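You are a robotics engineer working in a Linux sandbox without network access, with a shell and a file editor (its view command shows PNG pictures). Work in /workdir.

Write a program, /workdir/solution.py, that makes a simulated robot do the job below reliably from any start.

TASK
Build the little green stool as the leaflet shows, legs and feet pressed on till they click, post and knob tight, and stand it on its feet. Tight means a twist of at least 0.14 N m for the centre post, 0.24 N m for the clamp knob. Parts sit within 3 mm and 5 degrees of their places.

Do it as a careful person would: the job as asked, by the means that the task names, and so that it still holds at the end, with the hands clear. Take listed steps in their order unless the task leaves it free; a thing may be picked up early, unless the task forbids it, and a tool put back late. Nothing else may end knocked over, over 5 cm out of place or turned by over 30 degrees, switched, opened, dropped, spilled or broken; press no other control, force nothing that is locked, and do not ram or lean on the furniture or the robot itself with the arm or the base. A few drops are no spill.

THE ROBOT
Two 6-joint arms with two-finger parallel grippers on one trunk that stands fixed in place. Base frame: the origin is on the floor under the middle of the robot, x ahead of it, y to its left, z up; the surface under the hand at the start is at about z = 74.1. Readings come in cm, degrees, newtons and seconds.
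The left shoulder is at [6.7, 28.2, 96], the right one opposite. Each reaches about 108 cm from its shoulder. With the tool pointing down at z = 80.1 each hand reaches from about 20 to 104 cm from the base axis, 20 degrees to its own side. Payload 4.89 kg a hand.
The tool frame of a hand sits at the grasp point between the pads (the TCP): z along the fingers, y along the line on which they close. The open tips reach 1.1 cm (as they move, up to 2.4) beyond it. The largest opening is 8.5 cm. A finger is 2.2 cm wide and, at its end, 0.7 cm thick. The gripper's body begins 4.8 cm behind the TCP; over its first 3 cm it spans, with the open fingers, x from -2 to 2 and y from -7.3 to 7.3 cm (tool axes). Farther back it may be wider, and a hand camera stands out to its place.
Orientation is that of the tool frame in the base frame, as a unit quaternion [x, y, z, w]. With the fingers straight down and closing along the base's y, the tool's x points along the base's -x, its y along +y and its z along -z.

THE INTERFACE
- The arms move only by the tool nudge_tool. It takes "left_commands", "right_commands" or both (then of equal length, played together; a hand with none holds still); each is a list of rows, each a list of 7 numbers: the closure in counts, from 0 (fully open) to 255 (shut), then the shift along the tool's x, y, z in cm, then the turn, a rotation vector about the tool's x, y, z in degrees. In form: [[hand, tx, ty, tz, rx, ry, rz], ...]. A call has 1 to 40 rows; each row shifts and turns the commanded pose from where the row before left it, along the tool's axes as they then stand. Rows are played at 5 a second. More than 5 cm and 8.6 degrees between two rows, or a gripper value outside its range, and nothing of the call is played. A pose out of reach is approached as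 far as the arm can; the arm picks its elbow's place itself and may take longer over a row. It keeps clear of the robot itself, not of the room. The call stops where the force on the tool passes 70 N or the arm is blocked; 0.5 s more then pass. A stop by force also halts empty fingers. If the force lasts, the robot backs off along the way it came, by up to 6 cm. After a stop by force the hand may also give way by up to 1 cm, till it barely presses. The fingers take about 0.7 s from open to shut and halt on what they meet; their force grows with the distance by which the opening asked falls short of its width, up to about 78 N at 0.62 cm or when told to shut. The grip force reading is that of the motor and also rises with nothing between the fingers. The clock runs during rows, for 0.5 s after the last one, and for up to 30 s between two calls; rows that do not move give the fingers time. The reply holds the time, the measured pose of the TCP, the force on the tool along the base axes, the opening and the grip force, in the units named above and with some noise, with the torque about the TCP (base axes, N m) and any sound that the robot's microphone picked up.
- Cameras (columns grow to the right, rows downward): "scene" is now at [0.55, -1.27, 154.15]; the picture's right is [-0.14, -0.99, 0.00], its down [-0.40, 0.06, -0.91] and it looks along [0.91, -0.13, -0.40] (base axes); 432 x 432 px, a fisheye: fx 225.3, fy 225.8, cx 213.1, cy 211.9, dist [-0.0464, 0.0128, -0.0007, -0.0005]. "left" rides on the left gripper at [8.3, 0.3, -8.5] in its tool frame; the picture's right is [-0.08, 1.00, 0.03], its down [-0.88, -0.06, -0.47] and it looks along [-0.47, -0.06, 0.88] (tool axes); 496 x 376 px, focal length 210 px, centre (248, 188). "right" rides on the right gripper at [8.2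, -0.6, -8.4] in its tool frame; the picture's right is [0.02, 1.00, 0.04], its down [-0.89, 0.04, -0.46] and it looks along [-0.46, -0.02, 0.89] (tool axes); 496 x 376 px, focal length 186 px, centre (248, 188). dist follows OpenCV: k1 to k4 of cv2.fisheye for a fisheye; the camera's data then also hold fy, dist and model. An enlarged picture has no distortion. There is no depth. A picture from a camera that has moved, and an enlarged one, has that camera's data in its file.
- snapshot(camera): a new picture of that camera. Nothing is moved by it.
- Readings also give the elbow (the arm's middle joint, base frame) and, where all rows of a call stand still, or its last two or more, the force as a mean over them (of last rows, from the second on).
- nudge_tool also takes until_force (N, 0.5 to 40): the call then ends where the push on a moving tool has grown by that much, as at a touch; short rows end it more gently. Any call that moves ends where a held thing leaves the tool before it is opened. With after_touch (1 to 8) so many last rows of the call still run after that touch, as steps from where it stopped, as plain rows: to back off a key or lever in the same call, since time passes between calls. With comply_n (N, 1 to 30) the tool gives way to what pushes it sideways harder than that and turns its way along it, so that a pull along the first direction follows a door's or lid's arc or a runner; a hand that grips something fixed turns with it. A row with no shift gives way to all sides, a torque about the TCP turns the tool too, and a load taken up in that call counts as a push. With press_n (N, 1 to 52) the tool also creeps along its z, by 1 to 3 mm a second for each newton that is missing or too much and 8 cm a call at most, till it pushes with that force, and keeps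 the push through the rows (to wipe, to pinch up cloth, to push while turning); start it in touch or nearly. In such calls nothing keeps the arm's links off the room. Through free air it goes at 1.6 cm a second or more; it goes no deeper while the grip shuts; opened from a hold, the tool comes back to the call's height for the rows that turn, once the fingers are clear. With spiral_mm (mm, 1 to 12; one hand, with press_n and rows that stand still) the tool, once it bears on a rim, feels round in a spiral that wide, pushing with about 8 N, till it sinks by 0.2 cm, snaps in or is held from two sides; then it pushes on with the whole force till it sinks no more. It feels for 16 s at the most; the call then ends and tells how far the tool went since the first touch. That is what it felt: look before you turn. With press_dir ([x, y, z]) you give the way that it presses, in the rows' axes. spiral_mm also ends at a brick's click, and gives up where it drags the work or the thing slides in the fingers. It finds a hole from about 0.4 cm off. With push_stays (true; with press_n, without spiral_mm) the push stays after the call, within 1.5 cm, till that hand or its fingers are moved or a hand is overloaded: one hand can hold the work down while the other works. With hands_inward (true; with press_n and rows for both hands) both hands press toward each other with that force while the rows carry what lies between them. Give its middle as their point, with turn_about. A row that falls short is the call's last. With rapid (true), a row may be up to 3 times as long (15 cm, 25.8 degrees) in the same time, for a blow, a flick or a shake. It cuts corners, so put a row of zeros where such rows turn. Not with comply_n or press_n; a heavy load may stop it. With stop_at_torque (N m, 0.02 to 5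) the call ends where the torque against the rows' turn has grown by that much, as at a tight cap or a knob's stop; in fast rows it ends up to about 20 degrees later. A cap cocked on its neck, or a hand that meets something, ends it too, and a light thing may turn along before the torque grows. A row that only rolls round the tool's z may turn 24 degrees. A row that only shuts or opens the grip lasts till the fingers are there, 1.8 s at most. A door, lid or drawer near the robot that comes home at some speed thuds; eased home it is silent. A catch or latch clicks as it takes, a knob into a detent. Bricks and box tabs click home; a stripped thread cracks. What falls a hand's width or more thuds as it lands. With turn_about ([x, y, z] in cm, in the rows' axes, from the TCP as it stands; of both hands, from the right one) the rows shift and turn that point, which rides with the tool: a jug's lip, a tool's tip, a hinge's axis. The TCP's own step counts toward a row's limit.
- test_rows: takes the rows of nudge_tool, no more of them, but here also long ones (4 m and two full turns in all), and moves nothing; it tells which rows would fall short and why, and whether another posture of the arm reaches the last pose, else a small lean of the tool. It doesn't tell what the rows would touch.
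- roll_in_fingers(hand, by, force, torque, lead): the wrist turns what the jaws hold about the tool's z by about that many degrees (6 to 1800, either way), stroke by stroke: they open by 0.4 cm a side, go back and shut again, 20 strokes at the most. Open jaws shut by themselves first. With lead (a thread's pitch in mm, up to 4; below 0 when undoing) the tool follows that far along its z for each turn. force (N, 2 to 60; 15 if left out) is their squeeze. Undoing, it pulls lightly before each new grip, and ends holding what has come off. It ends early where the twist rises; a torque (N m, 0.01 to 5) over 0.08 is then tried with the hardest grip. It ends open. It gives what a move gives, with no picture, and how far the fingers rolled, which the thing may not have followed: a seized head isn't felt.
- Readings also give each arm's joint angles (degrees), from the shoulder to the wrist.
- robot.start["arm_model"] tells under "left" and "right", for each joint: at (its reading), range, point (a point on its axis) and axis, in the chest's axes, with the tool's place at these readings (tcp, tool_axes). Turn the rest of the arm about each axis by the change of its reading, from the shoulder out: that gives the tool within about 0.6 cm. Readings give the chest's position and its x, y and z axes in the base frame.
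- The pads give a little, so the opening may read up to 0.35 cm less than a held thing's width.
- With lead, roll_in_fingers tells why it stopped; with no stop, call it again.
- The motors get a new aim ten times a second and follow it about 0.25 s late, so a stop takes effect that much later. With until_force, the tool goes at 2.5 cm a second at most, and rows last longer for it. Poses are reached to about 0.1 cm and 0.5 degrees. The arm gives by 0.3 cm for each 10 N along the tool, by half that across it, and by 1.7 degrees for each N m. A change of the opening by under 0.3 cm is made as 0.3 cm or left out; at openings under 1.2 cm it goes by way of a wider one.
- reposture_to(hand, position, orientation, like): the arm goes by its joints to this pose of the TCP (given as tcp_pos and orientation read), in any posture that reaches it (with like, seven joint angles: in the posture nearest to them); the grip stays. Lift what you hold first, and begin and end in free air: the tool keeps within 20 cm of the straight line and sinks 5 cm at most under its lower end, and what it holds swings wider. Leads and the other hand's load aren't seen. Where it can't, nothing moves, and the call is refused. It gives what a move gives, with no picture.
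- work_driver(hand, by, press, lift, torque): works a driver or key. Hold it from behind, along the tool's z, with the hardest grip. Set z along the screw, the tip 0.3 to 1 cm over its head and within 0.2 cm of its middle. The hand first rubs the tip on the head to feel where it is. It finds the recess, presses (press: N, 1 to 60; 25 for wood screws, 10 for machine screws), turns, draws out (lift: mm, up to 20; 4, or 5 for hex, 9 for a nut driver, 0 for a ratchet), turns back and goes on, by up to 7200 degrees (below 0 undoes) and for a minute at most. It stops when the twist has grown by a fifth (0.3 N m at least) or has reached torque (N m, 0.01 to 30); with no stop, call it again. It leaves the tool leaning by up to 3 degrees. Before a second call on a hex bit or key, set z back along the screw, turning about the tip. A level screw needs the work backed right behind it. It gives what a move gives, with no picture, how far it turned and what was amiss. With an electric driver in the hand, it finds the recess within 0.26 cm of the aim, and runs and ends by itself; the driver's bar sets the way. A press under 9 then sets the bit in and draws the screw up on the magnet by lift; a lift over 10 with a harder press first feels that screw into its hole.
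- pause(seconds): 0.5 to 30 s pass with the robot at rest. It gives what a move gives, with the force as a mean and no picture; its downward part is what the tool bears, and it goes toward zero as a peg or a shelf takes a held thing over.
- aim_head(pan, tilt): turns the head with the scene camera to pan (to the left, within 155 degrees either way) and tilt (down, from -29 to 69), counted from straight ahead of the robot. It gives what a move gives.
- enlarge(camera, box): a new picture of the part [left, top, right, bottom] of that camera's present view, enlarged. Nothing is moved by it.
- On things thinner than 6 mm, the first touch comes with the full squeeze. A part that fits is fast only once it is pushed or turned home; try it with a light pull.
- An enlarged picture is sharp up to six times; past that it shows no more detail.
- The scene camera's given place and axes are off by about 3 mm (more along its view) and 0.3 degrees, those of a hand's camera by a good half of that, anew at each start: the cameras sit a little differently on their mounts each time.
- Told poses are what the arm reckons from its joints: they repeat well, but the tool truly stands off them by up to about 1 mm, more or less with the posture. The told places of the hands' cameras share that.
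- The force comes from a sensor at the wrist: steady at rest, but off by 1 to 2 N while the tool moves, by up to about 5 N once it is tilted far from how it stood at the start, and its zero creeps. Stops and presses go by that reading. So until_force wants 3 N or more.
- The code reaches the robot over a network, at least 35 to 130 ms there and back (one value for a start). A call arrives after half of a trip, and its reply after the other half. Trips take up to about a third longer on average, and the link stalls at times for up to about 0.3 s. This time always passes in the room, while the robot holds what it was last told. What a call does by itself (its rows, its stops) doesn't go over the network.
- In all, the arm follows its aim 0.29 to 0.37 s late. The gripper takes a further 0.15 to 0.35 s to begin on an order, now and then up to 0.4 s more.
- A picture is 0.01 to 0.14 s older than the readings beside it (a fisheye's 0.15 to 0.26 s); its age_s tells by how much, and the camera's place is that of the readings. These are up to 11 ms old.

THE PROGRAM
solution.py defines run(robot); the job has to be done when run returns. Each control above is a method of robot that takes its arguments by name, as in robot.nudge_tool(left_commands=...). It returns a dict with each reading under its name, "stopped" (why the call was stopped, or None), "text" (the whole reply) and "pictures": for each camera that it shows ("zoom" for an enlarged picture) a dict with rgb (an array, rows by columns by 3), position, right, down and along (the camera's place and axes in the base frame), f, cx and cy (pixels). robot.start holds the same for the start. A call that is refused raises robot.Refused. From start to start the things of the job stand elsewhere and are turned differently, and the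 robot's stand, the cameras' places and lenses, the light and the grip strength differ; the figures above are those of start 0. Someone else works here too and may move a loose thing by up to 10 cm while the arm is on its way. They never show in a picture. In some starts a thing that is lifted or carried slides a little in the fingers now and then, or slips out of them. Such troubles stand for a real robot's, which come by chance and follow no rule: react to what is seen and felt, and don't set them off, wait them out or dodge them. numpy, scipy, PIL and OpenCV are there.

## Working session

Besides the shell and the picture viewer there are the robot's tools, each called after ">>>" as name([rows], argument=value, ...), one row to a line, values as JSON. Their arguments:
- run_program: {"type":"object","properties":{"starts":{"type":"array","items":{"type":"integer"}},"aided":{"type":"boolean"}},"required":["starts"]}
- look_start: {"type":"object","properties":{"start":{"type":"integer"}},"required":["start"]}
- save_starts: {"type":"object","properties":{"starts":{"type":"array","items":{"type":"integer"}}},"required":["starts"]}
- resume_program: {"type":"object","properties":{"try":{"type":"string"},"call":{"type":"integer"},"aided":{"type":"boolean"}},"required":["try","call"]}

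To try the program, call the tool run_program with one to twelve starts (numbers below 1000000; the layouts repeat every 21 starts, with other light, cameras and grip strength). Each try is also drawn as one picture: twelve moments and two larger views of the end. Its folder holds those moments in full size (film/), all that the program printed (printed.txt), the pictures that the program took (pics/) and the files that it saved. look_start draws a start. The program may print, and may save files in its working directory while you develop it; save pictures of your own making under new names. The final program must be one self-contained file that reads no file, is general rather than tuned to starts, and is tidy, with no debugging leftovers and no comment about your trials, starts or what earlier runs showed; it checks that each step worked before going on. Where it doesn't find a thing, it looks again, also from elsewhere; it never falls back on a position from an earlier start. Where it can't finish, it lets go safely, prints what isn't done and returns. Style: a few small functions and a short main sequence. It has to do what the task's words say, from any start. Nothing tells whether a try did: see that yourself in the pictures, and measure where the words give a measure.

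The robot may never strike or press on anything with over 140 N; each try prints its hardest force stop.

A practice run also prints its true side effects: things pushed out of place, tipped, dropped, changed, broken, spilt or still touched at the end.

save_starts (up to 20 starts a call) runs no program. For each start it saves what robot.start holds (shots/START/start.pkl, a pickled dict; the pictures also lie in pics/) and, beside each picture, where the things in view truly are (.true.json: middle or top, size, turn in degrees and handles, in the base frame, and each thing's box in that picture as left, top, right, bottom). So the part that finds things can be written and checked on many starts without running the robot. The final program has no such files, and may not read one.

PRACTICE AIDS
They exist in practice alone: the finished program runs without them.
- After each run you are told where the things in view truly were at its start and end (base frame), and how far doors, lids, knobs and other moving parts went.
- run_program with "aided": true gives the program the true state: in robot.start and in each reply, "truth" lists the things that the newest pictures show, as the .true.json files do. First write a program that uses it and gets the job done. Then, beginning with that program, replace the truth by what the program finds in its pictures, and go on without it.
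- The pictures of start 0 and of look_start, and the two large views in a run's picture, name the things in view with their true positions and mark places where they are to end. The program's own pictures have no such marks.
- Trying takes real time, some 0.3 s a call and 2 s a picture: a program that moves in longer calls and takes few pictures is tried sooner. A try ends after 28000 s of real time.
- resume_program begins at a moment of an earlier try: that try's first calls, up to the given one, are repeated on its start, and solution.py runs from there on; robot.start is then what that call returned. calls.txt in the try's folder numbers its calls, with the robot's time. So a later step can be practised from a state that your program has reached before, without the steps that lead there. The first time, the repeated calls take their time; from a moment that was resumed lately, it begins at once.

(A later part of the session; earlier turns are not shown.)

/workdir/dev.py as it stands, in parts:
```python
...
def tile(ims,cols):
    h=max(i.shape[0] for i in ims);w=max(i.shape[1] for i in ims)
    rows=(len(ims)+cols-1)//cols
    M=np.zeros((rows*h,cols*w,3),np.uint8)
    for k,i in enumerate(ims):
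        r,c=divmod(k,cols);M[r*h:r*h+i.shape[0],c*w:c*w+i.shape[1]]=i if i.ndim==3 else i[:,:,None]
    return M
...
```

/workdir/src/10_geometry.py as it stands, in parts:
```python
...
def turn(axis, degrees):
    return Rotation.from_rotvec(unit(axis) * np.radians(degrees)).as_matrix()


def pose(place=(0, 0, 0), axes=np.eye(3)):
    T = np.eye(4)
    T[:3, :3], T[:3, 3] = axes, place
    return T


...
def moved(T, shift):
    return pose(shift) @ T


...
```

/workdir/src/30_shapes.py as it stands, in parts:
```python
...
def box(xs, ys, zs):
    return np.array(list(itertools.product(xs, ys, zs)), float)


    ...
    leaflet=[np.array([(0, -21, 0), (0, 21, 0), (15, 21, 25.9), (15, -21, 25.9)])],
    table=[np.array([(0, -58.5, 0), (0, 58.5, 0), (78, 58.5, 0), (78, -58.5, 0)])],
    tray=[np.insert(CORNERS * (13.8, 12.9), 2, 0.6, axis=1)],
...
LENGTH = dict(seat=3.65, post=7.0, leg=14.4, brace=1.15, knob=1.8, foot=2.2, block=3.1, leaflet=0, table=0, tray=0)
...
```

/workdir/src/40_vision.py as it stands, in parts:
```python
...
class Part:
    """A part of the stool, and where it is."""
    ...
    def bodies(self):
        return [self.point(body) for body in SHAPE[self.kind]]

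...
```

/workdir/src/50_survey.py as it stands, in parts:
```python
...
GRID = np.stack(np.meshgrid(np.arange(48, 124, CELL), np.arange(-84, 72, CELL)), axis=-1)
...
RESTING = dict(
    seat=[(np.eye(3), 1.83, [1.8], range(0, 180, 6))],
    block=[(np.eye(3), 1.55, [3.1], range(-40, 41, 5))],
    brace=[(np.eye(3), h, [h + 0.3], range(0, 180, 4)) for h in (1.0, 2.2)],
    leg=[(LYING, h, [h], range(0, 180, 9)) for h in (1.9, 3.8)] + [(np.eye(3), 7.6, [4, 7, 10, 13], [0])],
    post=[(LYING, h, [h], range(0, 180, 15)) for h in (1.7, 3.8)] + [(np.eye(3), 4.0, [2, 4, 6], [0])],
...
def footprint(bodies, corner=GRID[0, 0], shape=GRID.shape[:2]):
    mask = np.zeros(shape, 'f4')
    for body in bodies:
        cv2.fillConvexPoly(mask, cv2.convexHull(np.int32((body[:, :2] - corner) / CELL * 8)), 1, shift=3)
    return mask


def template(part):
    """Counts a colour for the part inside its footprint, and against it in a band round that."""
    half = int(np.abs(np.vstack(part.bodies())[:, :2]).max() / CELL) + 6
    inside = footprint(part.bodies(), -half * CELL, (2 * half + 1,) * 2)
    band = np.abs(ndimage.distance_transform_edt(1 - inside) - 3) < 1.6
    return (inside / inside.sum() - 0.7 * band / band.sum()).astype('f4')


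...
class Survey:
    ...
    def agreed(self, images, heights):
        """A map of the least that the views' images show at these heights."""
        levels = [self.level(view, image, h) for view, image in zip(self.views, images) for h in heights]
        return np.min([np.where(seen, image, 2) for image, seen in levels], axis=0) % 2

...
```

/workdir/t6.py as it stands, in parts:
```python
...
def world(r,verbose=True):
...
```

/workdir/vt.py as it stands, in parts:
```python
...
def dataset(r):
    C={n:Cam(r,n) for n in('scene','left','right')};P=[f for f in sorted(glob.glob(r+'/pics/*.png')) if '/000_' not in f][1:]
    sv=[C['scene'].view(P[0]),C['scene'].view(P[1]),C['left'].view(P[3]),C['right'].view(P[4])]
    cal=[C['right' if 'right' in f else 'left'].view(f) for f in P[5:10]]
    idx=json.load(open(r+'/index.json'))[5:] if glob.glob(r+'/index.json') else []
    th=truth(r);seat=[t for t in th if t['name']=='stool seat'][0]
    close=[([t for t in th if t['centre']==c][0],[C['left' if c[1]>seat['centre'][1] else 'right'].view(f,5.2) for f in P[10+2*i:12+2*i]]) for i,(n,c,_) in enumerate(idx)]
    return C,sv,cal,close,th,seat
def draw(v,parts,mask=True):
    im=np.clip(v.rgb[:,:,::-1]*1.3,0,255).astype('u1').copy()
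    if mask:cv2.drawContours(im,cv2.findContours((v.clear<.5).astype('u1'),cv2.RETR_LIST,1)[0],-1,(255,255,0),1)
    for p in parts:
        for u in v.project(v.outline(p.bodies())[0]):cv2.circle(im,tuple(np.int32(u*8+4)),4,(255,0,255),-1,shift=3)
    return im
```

```bash
cd /workdir && cat src/50_survey.py src/90_debug.py vt.py ds.py t3.py t6.py
```

```text
# ---------------------------------------------------------------- finding things

CELL = 1 / 3
GRID = np.stack(np.meshgrid(np.arange(48, 124, CELL), np.arange(-84, 72, CELL)), axis=-1)
LYING = turn(Y, 90)
# The ways in which each kind may rest: its axes, the height of its middle over the table,
# the heights at which its colour shows, and the turns about the vertical to be tried.
RESTING = dict(
    seat=[(np.eye(3), 1.83, [1.8], range(0, 180, 6))],
    block=[(np.eye(3), 1.55, [3.1], range(-40, 41, 5))],
    brace=[(np.eye(3), h, [h + 0.3], range(0, 180, 4)) for h in (1.0, 2.2)],
    leg=[(LYING, h, [h], range(0, 180, 9)) for h in (1.9, 3.8)] + [(np.eye(3), 7.6, [4, 7, 10, 13], [0])],
    post=[(LYING, h, [h], range(0, 180, 15)) for h in (1.7, 3.8)] + [(np.eye(3), 4.0, [2, 4, 6], [0])],
    knob=[(np.eye(3), h, [h + 0.3], [0]) for h in (1.4, 3.8)] + [(LYING, 2.1, [2.1], range(0, 180, 30))],
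    foot=[(np.eye(3), h, [h + 0.3], [0]) for h in (1.6, 3.9)] + [(LYING, 2.1, [2.1], range(0, 180, 30))])
ON_TABLE = (1.5, 1.5, 0.02, 0, 0, 5)


def ramp(value, low, high):
    return np.clip((value - low) / (high - low), 0, 1)


def likeness(colour, tint):
    """From 0 to 1, how well log colours, taken against the table's, match a part's."""
    red, green, blue = np.moveaxis(colour, -1, 0)
    if tint is WHITE:
        return np.minimum(ramp(blue - red, 0.1, 0.28), ramp(green, -0.25, 0.1))
    if tint is BLACK:
        return np.minimum(ramp(blue - red, 0.15, 0.33), ramp(-green, 0.1, 0.45))
    return ramp(colour @ tint, *((0.1, 0.6) if tint is DARK else (0.4, 0.7)))


def footprint(bodies, corner=GRID[0, 0], shape=GRID.shape[:2]):
    mask = np.zeros(shape, 'f4')
    for body in bodies:
        cv2.fillConvexPoly(mask, cv2.convexHull(np.int32((body[:, :2] - corner) / CELL * 8)), 1, shift=3)
    return mask


def template(part):
    """Counts a colour for the part inside its footprint, and against it in a band round that."""
    half = int(np.abs(np.vstack(part.bodies())[:, :2]).max() / CELL) + 6
    inside = footprint(part.bodies(), -half * CELL, (2 * half + 1,) * 2)
    band = np.abs(ndimage.distance_transform_edt(1 - inside) - 3) < 1.6
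    return (inside / inside.sum() - 0.7 * band / band.sum()).astype('f4')


def refined(part, views, reach=1.2):
    """A loose part fitted to the views, a leg whichever way round suits them."""
    if part.kind in ('seat', 'leaflet', 'block'):
        return fit(part, views, ON_TABLE, reach)
    doubt = dict(brace=(5, 5, 5), foot=(15, 15, 0), knob=(15, 15, 0)).get(part.kind, (8, 8, 0))
    ways = [part, part.reversed()] if part.kind == 'leg' else [part]
    return max((fit(way, views, (1, 1, 1, *doubt), reach) for way in ways), key=lambda way: way.quality)


def gap(a, b):
    """The least distance between two parts' axes."""
    a, b = (p.point(np.outer(np.linspace(0.1, 0.9, 12), Z) * LENGTH[p.kind]) for p in (a, b))
    return np.linalg.norm(a[:, None] - b, axis=2).min()


class Survey:
    """Views of the table from several places, and the search in them."""

    def __init__(self, views, table, scale):
        self.views, self.table, self.scale, self.colours = views, table, scale, []
        for view in views:
            colour = np.log(view.rgb + 8)
            level, seen = (image[90:-75, 45:-75] for image in self.level(view, colour, 0))
            self.colours.append(colour - np.median(level[seen] if seen.any() else colour[0], axis=0))

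    def level(self, view, image, height):
        """A view's image as a map of a plane above the table, and where the view sees that plane."""
        pixels = view.project(np.dstack([GRID, np.full(GRID.shape[:2], self.table + height)]))
        return view.sample(image, pixels), view.sample(view.clear, pixels) > 0.99

    def agreed(self, images, heights):
        """A map of the least that the views' images show at these heights."""
        levels = [self.level(view, image, h) for view, image in zip(self.views, images) for h in heights]
        return np.min([np.where(seen, image, 2) for image, seen in levels], axis=0) % 2

    def guesses(self, kind, known=()):
        """Rough poses at which all views show the kind's colour in its shape, the best first."""
        images, found = [likeness(colour, TINT[kind]) for colour in self.colours], []
        taken = footprint([body for part in known if TINT.get(part.kind) is TINT[kind] for body in part.bodies()])
        allowed, scale = 1 - cv2.dilate(taken, np.ones((3, 3))), self.scale
        for table in (part for part in known if part.kind == 'table'):
            allowed *= cv2.dilate(footprint(table.bodies()), np.ones((13, 13)), iterations=1 + 3 * (kind != 'foot'))
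        for axes, middle, heights, yaws in RESTING[kind]:
            shown = self.agreed(images, heights) * allowed
            parts = [Part(kind, pose(axes=turn(Z, yaw) @ axes) @ pose(-Z * LENGTH[kind] / 2 * scale), scale)
                     for yaw in yaws]
            scores = np.array([cv2.filter2D(shown, -1, template(p), borderType=cv2.BORDER_CONSTANT) for p in parts])
            best = scores.max(0)
            for i, j in np.argwhere((best > 0.25) & (best == ndimage.maximum_filter(best, 7))):
                part = parts[scores[:, i, j].argmax()]
                found.append((best[i, j], part.at(moved(part.pose, [*GRID[i, j], self.table + middle]))))
        return sorted(found, key=lambda guess: -guess[0])

    def sweep(self, kind, near, xs, ys, yaws, rate):
        """A flat, four-sided thing: the pose at which the steps in colour across its edges rate best."""
        corners = SHAPE[kind][0]
        sides = np.roll(corners, -1, axis=0) - corners
        edge = corners + sides * np.linspace(0.04, 0.96, 20)[:, None, None]
        inward = unit(np.roll(sides, -1, axis=0))
        pairs = np.concatenate([edge + 0.8 * inward, edge - 1.0 * inward]).reshape(-1, 3)
        places, rated = box(near[0] + np.array(xs), near[1] + np.array(ys), [self.table]), []
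        for yaw in yaws:
            score = 0
            for view, colour in zip(self.views, self.colours):
                pixels = view.project(places[:, None] + pairs @ turn(Z, yaw).T)
                inner, outer = np.split(view.sample(np.dstack([colour, view.clear]), pixels), 2, axis=1)
                score += rate((inner - outer)[..., :3] * (inner[..., 3:] + outer[..., 3:] > 1.98))
            rated.append((score.max(), yaw, score.argmax()))
        _, yaw, index = max(rated)
        return Part(kind, pose(places[index], turn(Z, yaw)), 1.0)

    def surroundings(self, seat):
        """The leaflet, the table and the two cardboard inserts: the flat tray and the block with holes."""
        def lighter(steps):
            return np.clip(steps @ (-0.6, 0, 1.4), -0.1, 0.3).mean(1)

        def warmer(steps):
            return np.clip(steps @ (1.6, 0, -1.2), -0.2, 0.4).mean(1)

        def different(steps):
            steps = np.clip(steps @ np.array([(1, -1, 0), (0, 0.25, 0), (0, -0.7, 0.7)]).T, -0.05, 0.05)
            return np.linalg.norm(steps.mean(1), axis=1) + 0.5 * np.linalg.norm(steps, axis=2).mean(1)

        leaflet = self.sweep('leaflet', seat.middle, range(10, 30), range(-15, 16), range(-21, 22, 3), lighter)
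        leaflet = refined(leaflet, self.views, 2.0)
        table = self.sweep('table', leaflet.point(-44 * X), range(-7, 8), range(-12, 13), range(-16, 17), warmer)
        for view in self.views:
            view.hide(leaflet.bodies())
        block = self.find('block', 1, [table])
        side = -1 if block and block[0].middle[1] < seat.middle[1] else 1
        tray = self.sweep('tray', table.point([20, -32 * side, 0]), range(-10, 12), range(-10, 11), range(-30, 31, 4),
                          different)
        return [leaflet, table, tray] + block

    def find(self, kind, count, known=()):
        """Up to count things of this kind, other than the known ones."""
        fitted = [(score, refined(part, self.views)) for score, part in self.guesses(kind, known)[:5 * count + 4]]
        found = []
        for score, part in sorted(fitted, key=lambda pair: -pair[0] * pair[1].quality):
            part.score = score * part.quality
            if part.score > 0.1 and all(gap(part, other) > 1.9 for other in found):
                found.append(part)
        return found[:count]


import time as _time
_LOG = open('log.txt', 'w')
np.set_printoptions(precision=2, suppress=True, linewidth=220)
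def log(*a): print(*a, file=_LOG, flush=True)
_call = Rig.call
_T0 = _time.time()
def _logged(s, name, **k):
    s.n = getattr(s, 'n', 0) + 1
    r = _call(s, name, **k)
    extra = [l for l in r['text'].split('\n') if l and not l.startswith(('t:', 'left_', 'right_', 'left joints', 'right joints', 'chest', 'head pan'))]
    if name in ('snapshot', 'enlarge'):
        log('  #%d' % s.n, name, k['camera'])
    else:
        hs = [h for h in ('left', 'right') if h + '_commands' in k or k.get('hand') == h]
        log('  #%d' % s.n, 't%.0f' % r.get('t', 0), {a: b for a, b in k.items() if 'commands' not in a and a != 'press_dir'} or '',
            *[f"{h[0].upper()}{len(k.get(h+'_commands',[]))} {r[h+'_tcp_pos']} F{r[h+'_contact_force']} Mz{r[h+'_moment'][2]} op{r[h+'_opening']}/{r[h+'_gripper_force']:.0f} q7={r[h+'_joint angles'][6]:.0f}" for h in hs],
            *[e[:160].split('; the commanded')[0] for e in extra])
    return r
Rig.call = _logged
import glob,json,sys,time
exec(''.join(open(f).read() for f in sorted(glob.glob('src/[1-8]*.py'))))
from ds import RUNS,truth,tablez,load,tile
np.set_printoptions(precision=2,suppress=True,linewidth=220)
NAMES={'stool leg':'leg','centre post':'post','clamp knob':'knob','rubber foot':'foot','cross brace':'brace','stool seat':'seat'}
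class Cam:
    def __init__(s,r,name):
        s.name=name;s.arm=name!='scene';s.error=np.zeros(6);s.doubt=np.array([.3,.3,.5,.3,.3,.3])*(.55 if s.arm else 1)
        if s.arm:
            import re
            l=[x for x in open(r+'/log.txt') if x.startswith('  #7 ')][0];p=eval(re.search(name[0].upper()+r'\d+ (\[.*?\])',l)[1]);sd=1 if name=='left' else -1
            s.mount=inverse(pose(p,frame([0,sd*np.sin(.42),-np.cos(.42)],sd*Y)))@camera_pose(load(r+'/pics/'+('008_left' if sd>0 else '009_right')))
    def view(s,f,w=8.5):
        v=View(load(f),s)
        if s.arm:v.hide([placed(v.told@inverse(s.mount),b) for b in fingers(w)])
        return v
def dataset(r):
    C={n:Cam(r,n) for n in('scene','left','right')};P=[f for f in sorted(glob.glob(r+'/pics/*.png')) if '/000_' not in f][1:]
    sv=[C['scene'].view(P[0]),C['scene'].view(P[1]),C['left'].view(P[3]),C['right'].view(P[4])]
    cal=[C['right' if 'right' in f else 'left'].view(f) for f in P[5:10]]
    idx=json.load(open(r+'/index.json'))[5:] if glob.glob(r+'/index.json') else []
    th=truth(r);seat=[t for t in th if t['name']=='stool seat'][0]
    close=[([t for t in th if t['centre']==c][0],[C['left' if c[1]>seat['centre'][1] else 'right'].view(f,5.2) for f in P[10+2*i:12+2*i]]) for i,(n,c,_) in enumerate(idx)]
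    return C,sv,cal,close,th,seat
def draw(v,parts,mask=True):
    im=np.clip(v.rgb[:,:,::-1]*1.3,0,255).astype('u1').copy()
    if mask:cv2.drawContours(im,cv2.findContours((v.clear<.5).astype('u1'),cv2.RETR_LIST,1)[0],-1,(255,255,0),1)
    for p in parts:
        for u in v.project(v.outline(p.bodies())[0]):cv2.circle(im,tuple(np.int32(u*8+4)),4,(255,0,255),-1,shift=3)
    return im
import glob,json,numpy as np,cv2
from dev import load,project,tile
RUNS=[r for r in sorted(glob.glob('runs/01[78]_start*')) if glob.glob(r+'/truth.json')]
def truth(r):
    from summ import things
    th=json.load(open(r+'/truth.json'));k=int(r.split('start')[1])%21
    for t in things(k)+things(k+21):
        if 'insert' in t['name'] and t['name'] not in [u['name'] for u in th]:th.append(t)
    return th
def survey(r):return [load(f'{r}/pics/{n}.png') for n in('004_zoom','005_zoom','008_left','009_right')]
def tablez(th):
    s=[t for t in th if t['name']=='stool seat'][0];return s['centre'][2]-1.825*s['size'][0]/23
from vt import *
_p=View.project
View.project=lambda s,P,e=None:_p(s,P[...,:3],e)
def calibrate(kind,make,p0,names,cases,doubt,cal,iters=4):
    p=np.array(p0,float)
    for it in range(iters):
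        SHAPE[kind]=make(p);dS=[[(a-b)/1e-3 for a,b in zip(make(p+1e-3*e),make(p))] for e in np.eye(len(p))]
        n=len(p)+3;H=np.eye(n)*1;g=np.zeros(n);Q=[];E=[]
        for part0,views in cases:
            part=fit(part0,views,doubt,.8,cal);Q.append(part.quality)
            if part.quality<.35:continue
            E.append([*(part.middle-part0.middle),part.scale-part0.scale])
            cams=list({v.camera:0 for v in views}) if cal else [];A=[];B=[];R=[];W=[]
            for v in views:
                ext=[np.hstack([b]+[d[i]@part.pose[:3,:3].T*part.scale for d in dS]) for i,b in enumerate(part.bodies())]
                PE,_=v.outline(ext);P,nn,f,w=v.edges(part.bodies(),TINT[kind],.35)
                if not len(P):continue
                m=lambda P,e=None:((v.project(P,e)-f)*nn).sum(1);r=m(P);loc=placed(inverse(part.pose),P)/part.scale
                A.append(np.c_[np.array([(m(P+1e-3*PE[:,3+3*i:6+3*i])-r)/1e-3 for i in range(len(p))]).T,nn,np.ones(len(P))])
                d7=np.r_[doubt,.001]
                b=[(m(part.changed(1e-3*d7*e).point(loc))-r)/1e-3 for e in np.eye(7)]
                for c in cams:b+=[(m(P,c.error+1e-3*c.doubt*e)-r)/1e-3*(c is v.camera) for e in np.eye(6)]
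                B.append(np.array(b).T);R.append(r);W.append(w/(1+(r/2)**2)**2*.3)
            A,B,R,W=np.vstack(A),np.vstack(B),np.concatenate(R),np.concatenate(W)
            rel=inverse(part0.pose)@part.pose
            x0=np.concatenate([np.r_[(part.middle-part0.middle)@part0.pose[:3,:3],Rotation.from_matrix(rel[:3,:3]).as_rotvec(degrees=True),part.scale-part0.scale]/np.maximum(d7,1e-6)*(d7>0)]+[c.error/c.doubt for c in cams])
            K=np.linalg.inv(B.T*W@B+np.eye(B.shape[1]));AB=A.T*W@B
            H+=A.T*W@A-AB@K@AB.T;g+=A.T*W@R-AB@K@(B.T*W@R+x0)
        d=-np.linalg.solve(H,g);p+=d[:len(p)]
        if it in(0,iters-1):print(kind,dict(zip(names.split(),np.round(p,2).tolist())),'pix',d[-3:],'q',np.percentile(Q,[0,10,50]),'err',np.mean(E,0),np.std(E,0))
    return p
if __name__=='__main__':
    cases=[]
    for r in RUNS:
        C,sv,cal,close,th,t=dataset(r)
        cases.append((Part('seat',pose([*t['centre'][:2],tablez(th)],turn(Z,t['yaw'])),(t['size'][0]+t['size'][1])/41),sv+cal))
    mk=lambda p:[lathe((p[0]-.5,0),(p[0]-p[6],p[1]),(p[0],p[2]),at=CORNERS*(11.5-p[0],9-p[0]))]+[lathe((p[3],1),(p[3],p[4]),at=[s]) for s in SOCKETS]
    calibrate('seat',mk,[2.5,.6,2.1,2.05,3.65,0,0],'r z0 z1 rs zs - taper',cases,[.04,.04,.04,0,0,.3],True,6)
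from vt import *
import pickle
def truemid(p):return p.middle+(p.axis*.95*p.scale if p.kind=='post' else 0)
def world(r,verbose=True):
    C,sv,cal,close,th,t=dataset(r);z=tablez(th);t0=time.time()
    s=Survey(sv,74,1).guesses('seat')[0][1];s=fit(s,sv,[2,2,1,0,0,5],1.5,True);s=fit(s,sv+cal,[2,2,1,0,0,5],1,True);dz=s.pose[2,3]-z
    s.pose[2,3]=z;s=fit(s,sv+cal,ON_TABLE,.6,True);out=f"{r[-2:]} seat {s.pose[:2,3]-t['centre'][:2]} dz{dz:.2f} s{s.scale-(t['size'][0]+t['size'][1])/41:.3f}"
    known=[s];S=Survey(sv,z,s.scale);known+=S.surroundings(s);le,ta,tray,bl=known[1:]
    out+=f" lq{le.quality:.2f} {np.round(placed(inverse(ta.pose),le.middle)[:2])} {np.round((le.middle-s.middle)[:2])}"
    for u in th:
        if 'insert' in u['name']:p=bl.point([-4.3,0,0]) if 'leg' in u['name'] else tray.middle;out+=f" {u['name'][6]}{np.linalg.norm(p[:2]-u['centre'][:2]):.1f}"
    for k,n in(('brace',1),('leg',4),('post',1),('knob',1),('foot',4)):
        f=S.find(k,n+1,known);known+=f[:n]
        if k=='leaflet' and f:
            for v in sv:v.hide(f[0].bodies())
        tr=[np.array(u['centre']) for u in th if NAMES.get(u['name'])==k]
        e=max([min([min(np.linalg.norm(truemid(q)-c) for q in(p,p.reversed())) for p in f[:n]]+[99]) for c in tr]+[0])
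        out+=f" |{k[:3]} "+(f"e{e:.1f} " if tr else '')+(f"{f[n-1].score:.2f}" if len(f)>=n else 'MISS')+(f"/{f[n].score:.2f}" if len(f)>n else '')
    if verbose:print(out,'%.0fs'%(time.time()-t0))
    return C,sv,cal,close,th,known
if __name__=='__main__':
  ims=[];W={}
  for r in RUNS:
    C,sv,cal,close,th,known=world(r);W[r]=([(p.kind,p.pose,p.scale) for p in known],{n:c.error for n,c in C.items()})
    if r[-2:] in sys.argv[1:]:ims+=[draw(v,known,False) for v in dataset(r)[1]]
  pickle.dump(W,open('/tmp/W.pkl','wb'))
  if ims:cv2.imwrite('/tmp/m.png',tile(ims,4))
```

```bash
cd /workdir && cat dev.py mont.py; cat exp/d1.py; cat exp/e7.py; cat exp/h.py; ls runs/017_start26 runs/017_start26/pics | head -50
```

```text
import json,cv2,numpy as np
def load(f):
    f=f.replace('.png','').replace('.json','')
    p=json.load(open(f+'.json'))
    for k in('position','right','down','along','dist'):
        if k in p:p[k]=np.array(p[k])
    p['rgb']=cv2.imread(f+'.png')[:,:,::-1].copy();return p
def project(p,X):
    d=np.asarray(X)-p['position'];x,y,z=d@p['right'],d@p['down'],d@p['along']
    if p.get('model')=='fisheye':
        r=np.hypot(x,y)+1e-9;t=np.arctan2(r,z);k=p['dist']
        td=t*(1+k[0]*t**2+k[1]*t**4+k[2]*t**6+k[3]*t**8)
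        return p['cx']+p['f']*td*x/r,p['cy']+p['fy']*td*y/r
    return p['cx']+p['f']*x/z,p['cy']+p['f']*y/z
def plane(p,c,ex,ey,w,h,S,grid=1,gain=1.6):
    a=np.arange(-w,w,1/S);b=np.arange(h,-h,-1/S)
    X=np.asarray(c)+a[None,:,None]*np.asarray(ex)+b[:,None,None]*np.asarray(ey)
    u,v=project(p,X)
    im=cv2.remap(p['rgb'][:,:,::-1].copy(),u.astype('f4'),v.astype('f4'),cv2.INTER_CUBIC)
    im=cv2.convertScaleAbs(im,alpha=gain)
    if grid:
        o=im.copy()
        for x in np.arange(-int(w),w,grid):
            cv2.line(o,(int(round((x+w)*S)),0),(int(round((x+w)*S)),9999),(255,255,0),1);cv2.putText(o,f'{x:g}',(int((x+w)*S)+2,12),0,.4,(0,255,255))
        for y in np.arange(-int(h),h,grid):
            cv2.line(o,(0,int(round((h-y)*S))),(9999,int(round((h-y)*S))),(255,255,0),1);cv2.putText(o,f'{y:g}',(2,int((h-y)*S)-2),0,.4,(0,255,255))
        im=cv2.addWeighted(im,.55,o,.45,0)
    return im
def tile(ims,cols):
    h=max(i.shape[0] for i in ims);w=max(i.shape[1] for i in ims)
    rows=(len(ims)+cols-1)//cols
    M=np.zeros((rows*h,cols*w,3),np.uint8)
    for k,i in enumerate(ims):
        r,c=divmod(k,cols);M[r*h:r*h+i.shape[0],c*w:c*w+i.shape[1]]=i if i.ndim==3 else i[:,:,None]
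    return M
def d(a): a=np.radians(a);return np.array([np.cos(a),np.sin(a),0])
import sys,cv2,numpy as np
# usage: mont.py out cols scale files...
out,cols,sc=sys.argv[1],int(sys.argv[2]),float(sys.argv[3])
ims=[cv2.imread(f) for f in sys.argv[4:]]
ims=[cv2.resize(i,None,fx=sc,fy=sc,interpolation=cv2.INTER_CUBIC if sc>1 else cv2.INTER_AREA) for i in ims]
for i,f in zip(ims,sys.argv[4:]):
    cv2.putText(i,f[-28:],(3,12),cv2.FONT_HERSHEY_SIMPLEX,0.4,(0,255,255),1)
h=max(i.shape[0] for i in ims);w=max(i.shape[1] for i in ims)
rows=(len(ims)+cols-1)//cols
M=np.zeros((rows*h,cols*w,3),np.uint8)
for k,i in enumerate(ims):
    r,c=divmod(k,cols);M[r*h:r*h+i.shape[0],c*w:c*w+i.shape[1]]=i
cv2.imwrite(out,M)
import json
def run(robot):
    g=Rig(robot);L,R=g.arms
    g.call('aim_head',pan=0,tilt=42)
    for a in g.arms:a.width=0
    g.travel({a:a.rest for a in g.arms})
    r=g.call('snapshot',camera='scene');p=r['pictures']['scene'];th=r['truth'];th=th['things'] if isinstance(th,dict) else th
    json.dump(th,open('truth.json','w'))
    seat=[t for t in th if t['name']=='stool seat'][0];c=np.array(seat['centre']);tz=c[2]-1.83
    def proj(p,P):
        d=np.asarray(P)-p['position'];x,y,z=d@p['right'],d@p['down'],d@p['along']
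        if p.get('model')=='fisheye':
            r=np.hypot(x,y);t=np.arctan2(r,z);t*=1+p['dist'][0]*t*t;return np.array([p['cx']+p['f']*t*x/r,p['cy']+p['f']*t*y/r]),p['f']/np.linalg.norm(d)
        return np.array([p['cx']+p['f']*x/z,p['cy']+p['f']*y/z]),p['f']/z
    for P,h in (((80,c[1]+27,75),66),((80,c[1]-27,75),66),((c[0]+22,c[1]+3,87),42)):
        (u,v),_=proj(p,P);g.call('enlarge',camera='scene',box=[int(u-h),int(v-h),int(u+h),int(v+h)])
    for a in g.arms:a.width=8.5
    g.travel({a:a.drawn_in(pose([82,c[1]+24*a.side,108],frame([0,a.side*np.sin(.42),-np.cos(.42)],a.side*Y))) for a in g.arms})
    for a in g.arms:g.call('snapshot',camera=a.name)
    mount={}
    for a in g.arms:
        q=robot.start['pictures'][a.name];T=pose(robot.start[a.name+'_tcp_pos'],Rotation.from_quat(robot.start[a.name+'_orientation']).as_matrix())
        mount[a]=(inverse(T)@pose(q['position'],np.array([q['right'],q['down'],q['along']]).T),q)
    def zoom(a,P,rad):
        M,q=mount[a];C=a.pose@M;q=dict(q,position=C[:3,3],right=C[:3,0],down=C[:3,1],along=C[:3,2])
        (u,v),s=proj(q,P);h=min(187,rad*s);w=h*496/376;u=np.clip(u,w,496-w);v=np.clip(v,h,376-h)
        g.call('enlarge',camera=a.name,box=[int(u-w),int(v-h),int(u+w),int(v+h)]);return g.n
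    def look(a,P,back,yaw=0):
        for t in range(0,50,5):
            az=heading(P-a.base);T=pose(P,turn(Z,az)@turn(Y,-t)@turn(Z,yaw)@DOWN)
            if a.reaches(T,1) and a.reaches(backed(T,back),1):return backed(T,back)
    g.travel({L:L.rest});index=[]
    # calibration views of the seat
    for a,rolls in ((R,(-110,0,110)),(L,(-70,70))):
        a.width=8.5
        for yaw in rolls:
            Rr=turn(Z,yaw)@turn(Y,0)@DOWN
            T=a.drawn_in(pose(c+[0,0,20 if yaw else 26]+turn(Z,yaw)@[-6,0,0],Rr))
            a.travel(T);g.call('snapshot',camera=a.name);index.append(('seat',c.tolist(),[g.n]))
        if a is R:R.travel(R.rest)
    for a in g.arms:
        for t in th:
            P=np.array(t['centre'])
            if t['name'] not in ('stool leg','centre post','clamp knob','rubber foot','cross brace') or (P[1]>c[1])!=(a is L):continue
            if t['name']=='stool leg' and t['tilt']<30:P=P+[0,0,6]
            a.width=5.2;yaw=np.random.RandomState(int(P[0]*10)).uniform(-100,100);rad={'stool leg':10,'cross brace':15,'centre post':7}.get(t['name'],4.5)
            A=look(a,P+[0,0,1],12,yaw);B=look(a,P+[0,0,1],6,yaw)
            if A is None or B is None or (P[0]>c[0]+8 and abs(P[1]-c[1])<33):continue
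            if any(u is not t and u['name']=='stool leg' and u['tilt']<30 and np.linalg.norm(np.array(u['centre'])[:2]-B[:2,3]+10*B[:2,2])<19 for u in th):continue
            a.travel(a.drawn_in(A@pose([0,6,0])),tz+19);i=zoom(a,t['centre'],rad);a.move(B);j=zoom(a,t['centre'],rad);a.move(A)
            index.append((t['name'],t['centre'],[i,j]))
        a.travel(a.rest,100)
    json.dump(index,open('index.json','w'))
    log('real',_time.time()-_T0)
def sock(g,i,j,z):
    t=g.truth('stool seat')[0];y=t['yaw']
    return np.array([*t['centre'][:2],z])+1.007*(8.5*i*d(y)+6*j*d(y+90))
HULL=np.array([[8.5*i,y*j,z] for i in(-1,1) for j in (-1,1) for y,z in((8.4,0),(9,.6),(9,2.1),(7.7,15.5),(7.7,13.3))])*1.007
def run(robot):
    g=Rig(robot);L,R=g.L,g.R
    g.call('pause',seconds=.5);tr(g,'stool seat')
    for ij in ((1,-1),(1,1),(-1,1),(-1,-1)):
        P=pose(sock(g,*ij,92.4));R.grip=255;R.move(shifted(P,[0,0,2]),P)
        R.play([[255,0,0,0,0,0,0]]*8,press_n=52);R.move(shifted(P,[0,0,4]))
    tr(g,'stool seat')
    P=pose(sock(g,0,0,86.7),orient(160));R.grip=cnt(4.6);R.move(shifted(P,[0,0,9]));R.move(P,step=1);R.hand(255)
    r=R.play([[255,0,0,0,0,0,12]]*26,press_n=16,stop_at_torque=0.3);tr(g,'clamp knob','stool seat')
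    for k in range(2):
        r=R.play([[255,0,0,0,0,0,0]]*3+[[255,0,0,0,0,0,1.5]]*2+[[255,0,0,0,0,0,0]]*3,press_n=18)
    tr(g,'clamp knob','stool seat')
    R.hand(cnt(4.6));R.move(shifted(R.T,[0,0,10]));R.move(pose([62,-20,102],orient(-30)),pose([62,-20,102],orient(100)));tr(g,'stool seat')
    t=g.truth('stool seat')[0];S=pose([*t['centre'][:2],74.1],rot(UP,t['yaw']+180))
    for step,(el,ang) in enumerate(((30,95.5),(-30,84.5))):
        z=-np.array([0,np.cos(np.radians(el)),np.sin(np.radians(el))])
        Gs=pose(np.array([-8.5,6,5.9 if el>0 else 6.5])*1.007-1.1*z,frame(z,UP))
        G=S@Gs;R.grip=cnt(4.8)
        R.move(shifted(G,-7*G[:3,2]+[0,0,8]),shifted(G,-5*G[:3,2]));R.move(G,step=.5,until_force=5);R.hand(255);g.snap('right');g.zoom('scene',[180,160,300,280])
        path=[];c=(S@[0,0,7.75,1])[:3]
        for a in np.linspace(0,ang,13):
            Rs=S[:3,:3]@rot([1,0,0],a);p=c-Rs@[0,0,7.75];p[2]=74.1+2-(HULL@Rs.T)[:,2].min();path.append(pose(p,Rs))
        R.move(path[0]@Gs,step=.5,still=3);tr(g,'stool seat')
        R.move(*[p@Gs for p in path[1:]],turn=5,still=3);tr(g,'stool seat')
        R.move(shifted(path[-1]@Gs,[0,0,-3]),step=.15,until_force=6);tr(g,'stool seat')
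        R.hand(cnt(4.8));R.move(shifted(R.T,-6*R.T[:3,2]));tr(g,'stool seat');g.zoom('scene',[180,160,300,280])
        S=shifted(path[-1],[0,0,-2]);log('expected',S@[0,0,1.83,1])
    log(g.truth('stool seat'))
def d(a): a=np.radians(a);return np.array([np.cos(a),np.sin(a),0])
def frame(z,x):
    z=unit(z);x=unit(x-z*(np.dot(x,z)));return np.stack([x,np.cross(z,x),z],1)
def tr(g,*names):
    g.snap('scene')
    for n in names: log('   TRUTH',[(t['centre'],t['yaw'],t['tilt']) for t in g.truth(n)])
def handover(g,H,dist,w,zoff):
    L,R=g.L,g.R
    a=unit([0,-1,1]);zl=unit([0,-1,-1])
    L.move(pose(H-zoff*zl,frame(zl,-a)))
    T=L.T;a=-T[:3,0];P=T[:3,3]+zoff*T[:3,2]
    RR=frame(-a,-T[:3,1]*np.sign(T[0,1]))
    R.grip=cnt(w+2);R.move(pose(P+a*(dist+9),RR));g.snap('right')
    R.move(pose(P+a*dist,RR),step=1.5)
    R.hand(255);g.zoom('scene',[150,150,250,250]);L.hand(cnt(5.5));g.snap('left');g.snap('right')
    L.move(shifted(L.T,-6*zl));L.move(pose([60,35,100]))
runs/017_start26:
calls.txt
film
film.png
index.json
log.txt
pics
printed.txt
solution.py
truth.json

runs/017_start26/pics:
000_left.json
000_left.png
000_right.json
000_right.png
000_scene.json
000_scene.png
003_scene.json
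003_scene.png
004_zoom.json
004_zoom.png
005_zoom.json
005_zoom.png
006_zoom.json
006_zoom.png
008_left.json
008_left.png
009_right.json
009_right.png
013_right.json
013_right.png
016_right.json
016_right.png
018_right.json
018_right.png
022_left.json
022_left.png
025_left.json
025_left.png
027_zoom.json
027_zoom.png
030_zoom.json
030_zoom.png
033_zoom.json
033_zoom.png
036_zoom.json
036_zoom.png
039_zoom.json
039_zoom.png
```

View /workdir/start0/pics/000_scene.png

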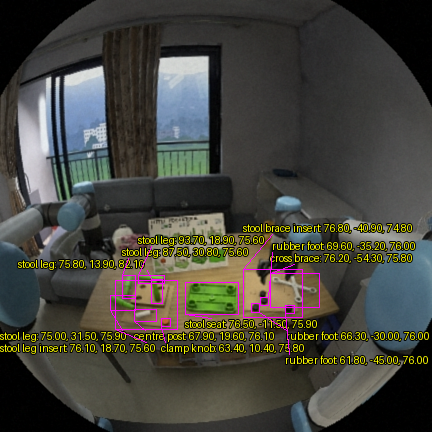

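```bash
cd /workdir && python - <<'E'
import re
s=open('src/30_shapes.py').read()
s=s.replace("[(0, -58.5, 0), (0, 58.5, 0), (78, 58.5, 0), (78, -58.5, 0)]","[(0, -62.5, 0), (0, 62.5, 0), (82, 62.5, 0), (82, -62.5, 0)]")
open('src/30_shapes.py','w').write(s)
s=open('src/50_survey.py').read()
old=s[s.index("        allowed, scale = 1 - cv2.dilate"):s.index("    def sweep")]
new='''        free, scale = 1 - cv2.dilate(taken, np.ones((3, 3))), self.scale
        top = [body for part in known if part.kind == 'table' for body in part.bodies()]
        allowed = cv2.erode(footprint(top or [box((56, 104), (-40, 30), [0])]), np.ones((5, 5)))
        for axes, middle, heights, yaws in RESTING[kind]:
            shown = self.agreed(images, heights) * free
            parts = [Part(kind, pose(axes=turn(Z, yaw) @ axes) @ pose(-Z * LENGTH[kind] / 2 * scale), scale)
                     for yaw in yaws]
            scores = np.array([cv2.filter2D(shown, -1, template(p), borderType=cv2.BORDER_CONSTANT) for p in parts])
            best = scores.max(0)
            for i, j in np.argwhere((best * allowed > 0.25) & (best == ndimage.maximum_filter(best, 7))):
                part = parts[scores[:, i, j].argmax()]
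                found.append((best[i, j], part.at(moved(part.pose, [*GRID[i, j], self.table + middle]))))
        return sorted(found, key=lambda guess: -guess[0])

'''
s=s.replace(old,new)
open('src/50_survey.py','w').write(s)
E
python t6.py 26 31 41
```

```text
26 seat [0.07 0.05] dz-0.22 s0.006 lq0.82 [42. -5.] [18. -6.] b0.3 l0.3 |bra e0.4 0.46 |leg e0.3 0.57/0.11 |pos e0.2 0.38/0.22 |kno e0.4 0.49 |foo e0.4 0.37/0.14 5s
27 seat [-0.01 -0.03] dz-0.23 s0.004 lq0.57 [45.  1.] [23.  0.] l0.2 b0.6 |bra e0.2 0.51 |leg e0.9 0.34 |pos e0.2 0.44 |kno e0.1 0.52 |foo e0.3 0.44/0.35 5s
28 seat [0.03 0.03] dz0.01 s0.004 lq0.65 [42.  4.] [15.  5.] l0.2 |bra e0.4 0.50 |leg e0.3 0.37/0.20 |pos e0.2 0.39 |kno e0.1 0.50 |foo e0.4 0.39 5s
29 seat [-0.09  0.02] dz0.10 s0.003 lq0.68 [44.  7.] [24.  3.] l0.1 b0.6 |bra e0.2 0.48 |leg e0.5 0.27/0.12 |pos e0.3 0.41 |kno e0.1 0.68 |foo e46.3 MISS 5s
30 seat [-0.02  0.03] dz0.26 s0.003 lq0.58 [44.  1.] [17.  2.] b0.2 l0.0 |bra e0.8 0.36 |leg e0.9 0.47/0.13 |pos e0.4 0.26 |kno e0.2 0.60 |foo e0.5 0.37/0.10 5s
31 seat [-0.07  0.18] dz0.41 s-0.003 lq0.77 [44. -6.] [ 18. -10.] b0.4 l0.3 |bra e0.3 0.45 |leg e0.3 0.52/0.44 |pos e0.4 0.27/0.12 |kno e0.3 0.41 |foo e3.1 0.42/0.41 6s
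32 seat [-0.01  0.02] dz-0.12 s0.006 lq0.72 [45. -4.] [22. -6.] b0.7 l0.2 |bra e0.3 0.40 |leg e0.5 0.51 |pos e0.2 0.21/0.10 |kno e0.3 0.67 |foo e0.3 0.50 5s
33 seat [-0.   -0.01] dz0.06 s-0.001 lq0.48 [44.  4.] [18.  2.] b0.8 l0.3 |bra e0.3 0.37 |leg e1.1 0.31 |pos e0.2 0.43 |kno e0.1 0.61 |foo e0.5 0.36/0.13 6s
34 seat [ 0.07 -0.13] dz-0.02 s0.009 lq0.65 [45.  4.] [18.  4.] b0.3 l0.4 |bra e0.3 0.42 |leg e0.5 0.35 |pos e0.3 0.48/0.18 |kno e0.2 0.68/0.12 |foo e0.3 0.46 5s
35 seat [0.04 0.01] dz-0.13 s0.004 lq0.48 [45. -2.] [17.  1.] b0.6 l0.1 |bra e0.4 0.52 |leg e0.3 0.36/0.11 |pos e0.2 0.62 |kno e0.2 0.75/0.12 |foo e0.5 0.56/0.31 5s
36 seat [0.01 0.01] dz0.00 s0.003 lq0.67 [45. -1.] [19. -3.] b0.7 l0.1 |bra e0.1 0.43 |leg e0.4 0.60/0.18 |pos e0.2 0.50 |kno e0.1 0.61 |foo e0.3 0.33/0.14 5s
37 seat [-0.03  0.01] dz0.10 s0.009 lq0.55 [42.  3.] [18. -2.] l0.2 b0.6 |bra e0.3 0.50 |leg e0.5 0.65 |pos e0.3 0.30 |kno e0.3 0.72 |foo e0.2 0.46 5s
38 seat [-0.01  0.01] dz0.17 s0.002 lq0.65 [45.  0.] [23. -4.] l0.2 b0.1 |bra e0.4 0.55 |leg e0.5 0.47/0.12 |pos e0.2 0.65 |kno e0.2 0.80 |foo e0.3 0.42/0.29 6s
39 seat [-0.03  0.09] dz0.16 s-0.002 lq0.72 [45. -0.] [19. -2.] b3.7 |bra e0.2 0.39 |leg e0.5 0.61/0.10 |pos e0.5 0.42 |kno e0.2 0.75 |foo e0.4 0.54/0.13 5s
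40 seat [-0.06  0.05] dz-0.26 s0.003 lq0.67 [45. -1.] [22. -3.] l0.3 |bra e0.2 0.46 |leg e1.3 0.22 |pos e0.1 0.31 |kno e0.1 0.59 |foo e0.2 0.53 5s
41 seat [0.01 0.02] dz-0.03 s0.001 lq0.83 [45. -1.] [18. -4.] b0.7 l0.4 |bra e0.4 0.48 |leg e0.4 0.31 |pos e0.5 0.35/0.10 |kno e0.4 0.63/0.24 |foo e7.6 0.43/0.40 5s
42 seat [-0.02  0.07] dz0.15 s0.004 lq0.85 [42.  8.] [24.  8.] b0.5 l0.1 |bra e0.1 0.41 |leg e0.3 0.30/0.25 |pos e0.1 0.41 |kno e0.1 0.62/0.36 |foo e0.3 0.37/0.18 5s
43 seat [ 0.09 -0.05] dz0.09 s0.002 lq0.61 [45. -2.] [23. -1.] b0.7 l0.3 |bra e0.4 0.36 |leg e0.3 0.58 |pos e0.3 0.50 |kno e0.3 0.51/0.13 |foo e0.4 0.33 5s
45 seat [ 0.11 -0.  ] dz-0.08 s0.002 lq0.44 [46.  1.] [20. -0.] b0.5 l0.1 |bra e0.4 0.55 |leg e0.7 0.48 |pos e0.3 0.38 |kno e0.3 0.73 |foo e0.5 0.46/0.12 5s
46 seat [-0.   -0.02] dz-0.31 s-0.002 lq0.78 [44.  4.] [16.  4.] b0.0 l0.2 |bra e0.4 0.47 |leg e0.5 0.39 |pos e0.6 0.50 |kno e0.3 0.58/0.22 |foo e0.2 0.35/0.12 5s
```

```bash
cd /workdir && cat > t8.py <<'E'
from t6 import *
ims=[]
for r in RUNS:
    if r[-2:] in sys.argv[1:]:
        C,sv,cal,close,th,known=world(r)
        print([ (t['centre'],t['tilt']) for t in th if t['name']=='rubber foot']);print([(p.middle,round(p.score,2),round(p.quality,2)) for p in known if p.kind=='foot'])
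        ims+=[draw(v,known,False) for v in dataset(r)[1]]
cv2.imwrite('/tmp/m.png',tile(ims,4))
E
python t8.py 29 31 41
```

```text
29 seat [-0.09  0.02] dz0.10 s0.003 lq0.68 [44.  7.] [24.  3.] l0.1 b0.6 |bra e0.2 0.48 |leg e0.5 0.27/0.12 |pos e0.3 0.41 |kno e0.1 0.68 |foo e46.3 MISS 5s
[([81.1, -28.6, 75.3], 0), ([82.6, -41.7, 75.3], 0), ([80.5, -33.9, 75.3], 0), ([75.8, 17.5, 75.2], 0)]
[(array([ 82.67, -41.53,  75.06]), np.float64(0.37), np.float64(0.68)), (array([ 80.51, -33.72,  75.1 ]), np.float64(0.36), np.float64(0.75)), (array([ 81.18, -28.44,  75.04]), np.float64(0.31), np.float64(0.66))]
31 seat [-0.07  0.18] dz0.41 s-0.003 lq0.77 [44. -6.] [ 18. -10.] b0.4 l0.3 |bra e0.3 0.45 |leg e0.3 0.52/0.44 |pos e0.4 0.27/0.12 |kno e0.3 0.41 |foo e3.1 0.42/0.41 5s
[([66.8, -43.5, 76.7], 0), ([58.5, -61.9, 76.7], 0), ([59.2, -52.4, 76.7], 0), ([61.6, -41.1, 76.7], 0)]
[(array([ 58.7 , -61.6 ,  76.42]), np.float64(0.58), np.float64(0.8)), (array([ 59.4 , -52.18,  76.43]), np.float64(0.54), np.float64(0.79)), (array([ 66.97, -43.23,  76.48]), np.float64(0.52), np.float64(0.69)), (array([ 59.76, -39.48,  78.61]), np.float64(0.42), np.float64(0.5))]
41 seat [0.01 0.02] dz-0.03 s0.001 lq0.83 [45. -1.] [18. -4.] b0.7 l0.4 |bra e0.4 0.48 |leg e0.4 0.31 |pos e0.5 0.35/0.10 |kno e0.4 0.63/0.24 |foo e7.6 0.43/0.40 5s
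[([62.1, 16.4, 75.6], 0), ([66.9, -42.1, 75.6], 0), ([73.4, -45.8, 75.6], 0), ([71.2, -37.8, 75.6], 0)]
[(array([ 71.27, -37.44,  75.54]), np.float64(0.46), np.float64(0.7)), (array([ 66.95, -41.79,  75.55]), np.float64(0.46), np.float64(0.63)), (array([60.34, 15.98, 77.62]), np.float64(0.45), np.float64(0.56)), (array([62.28, 16.5 , 75.35]), np.float64(0.43), np.float64(0.53))]
```

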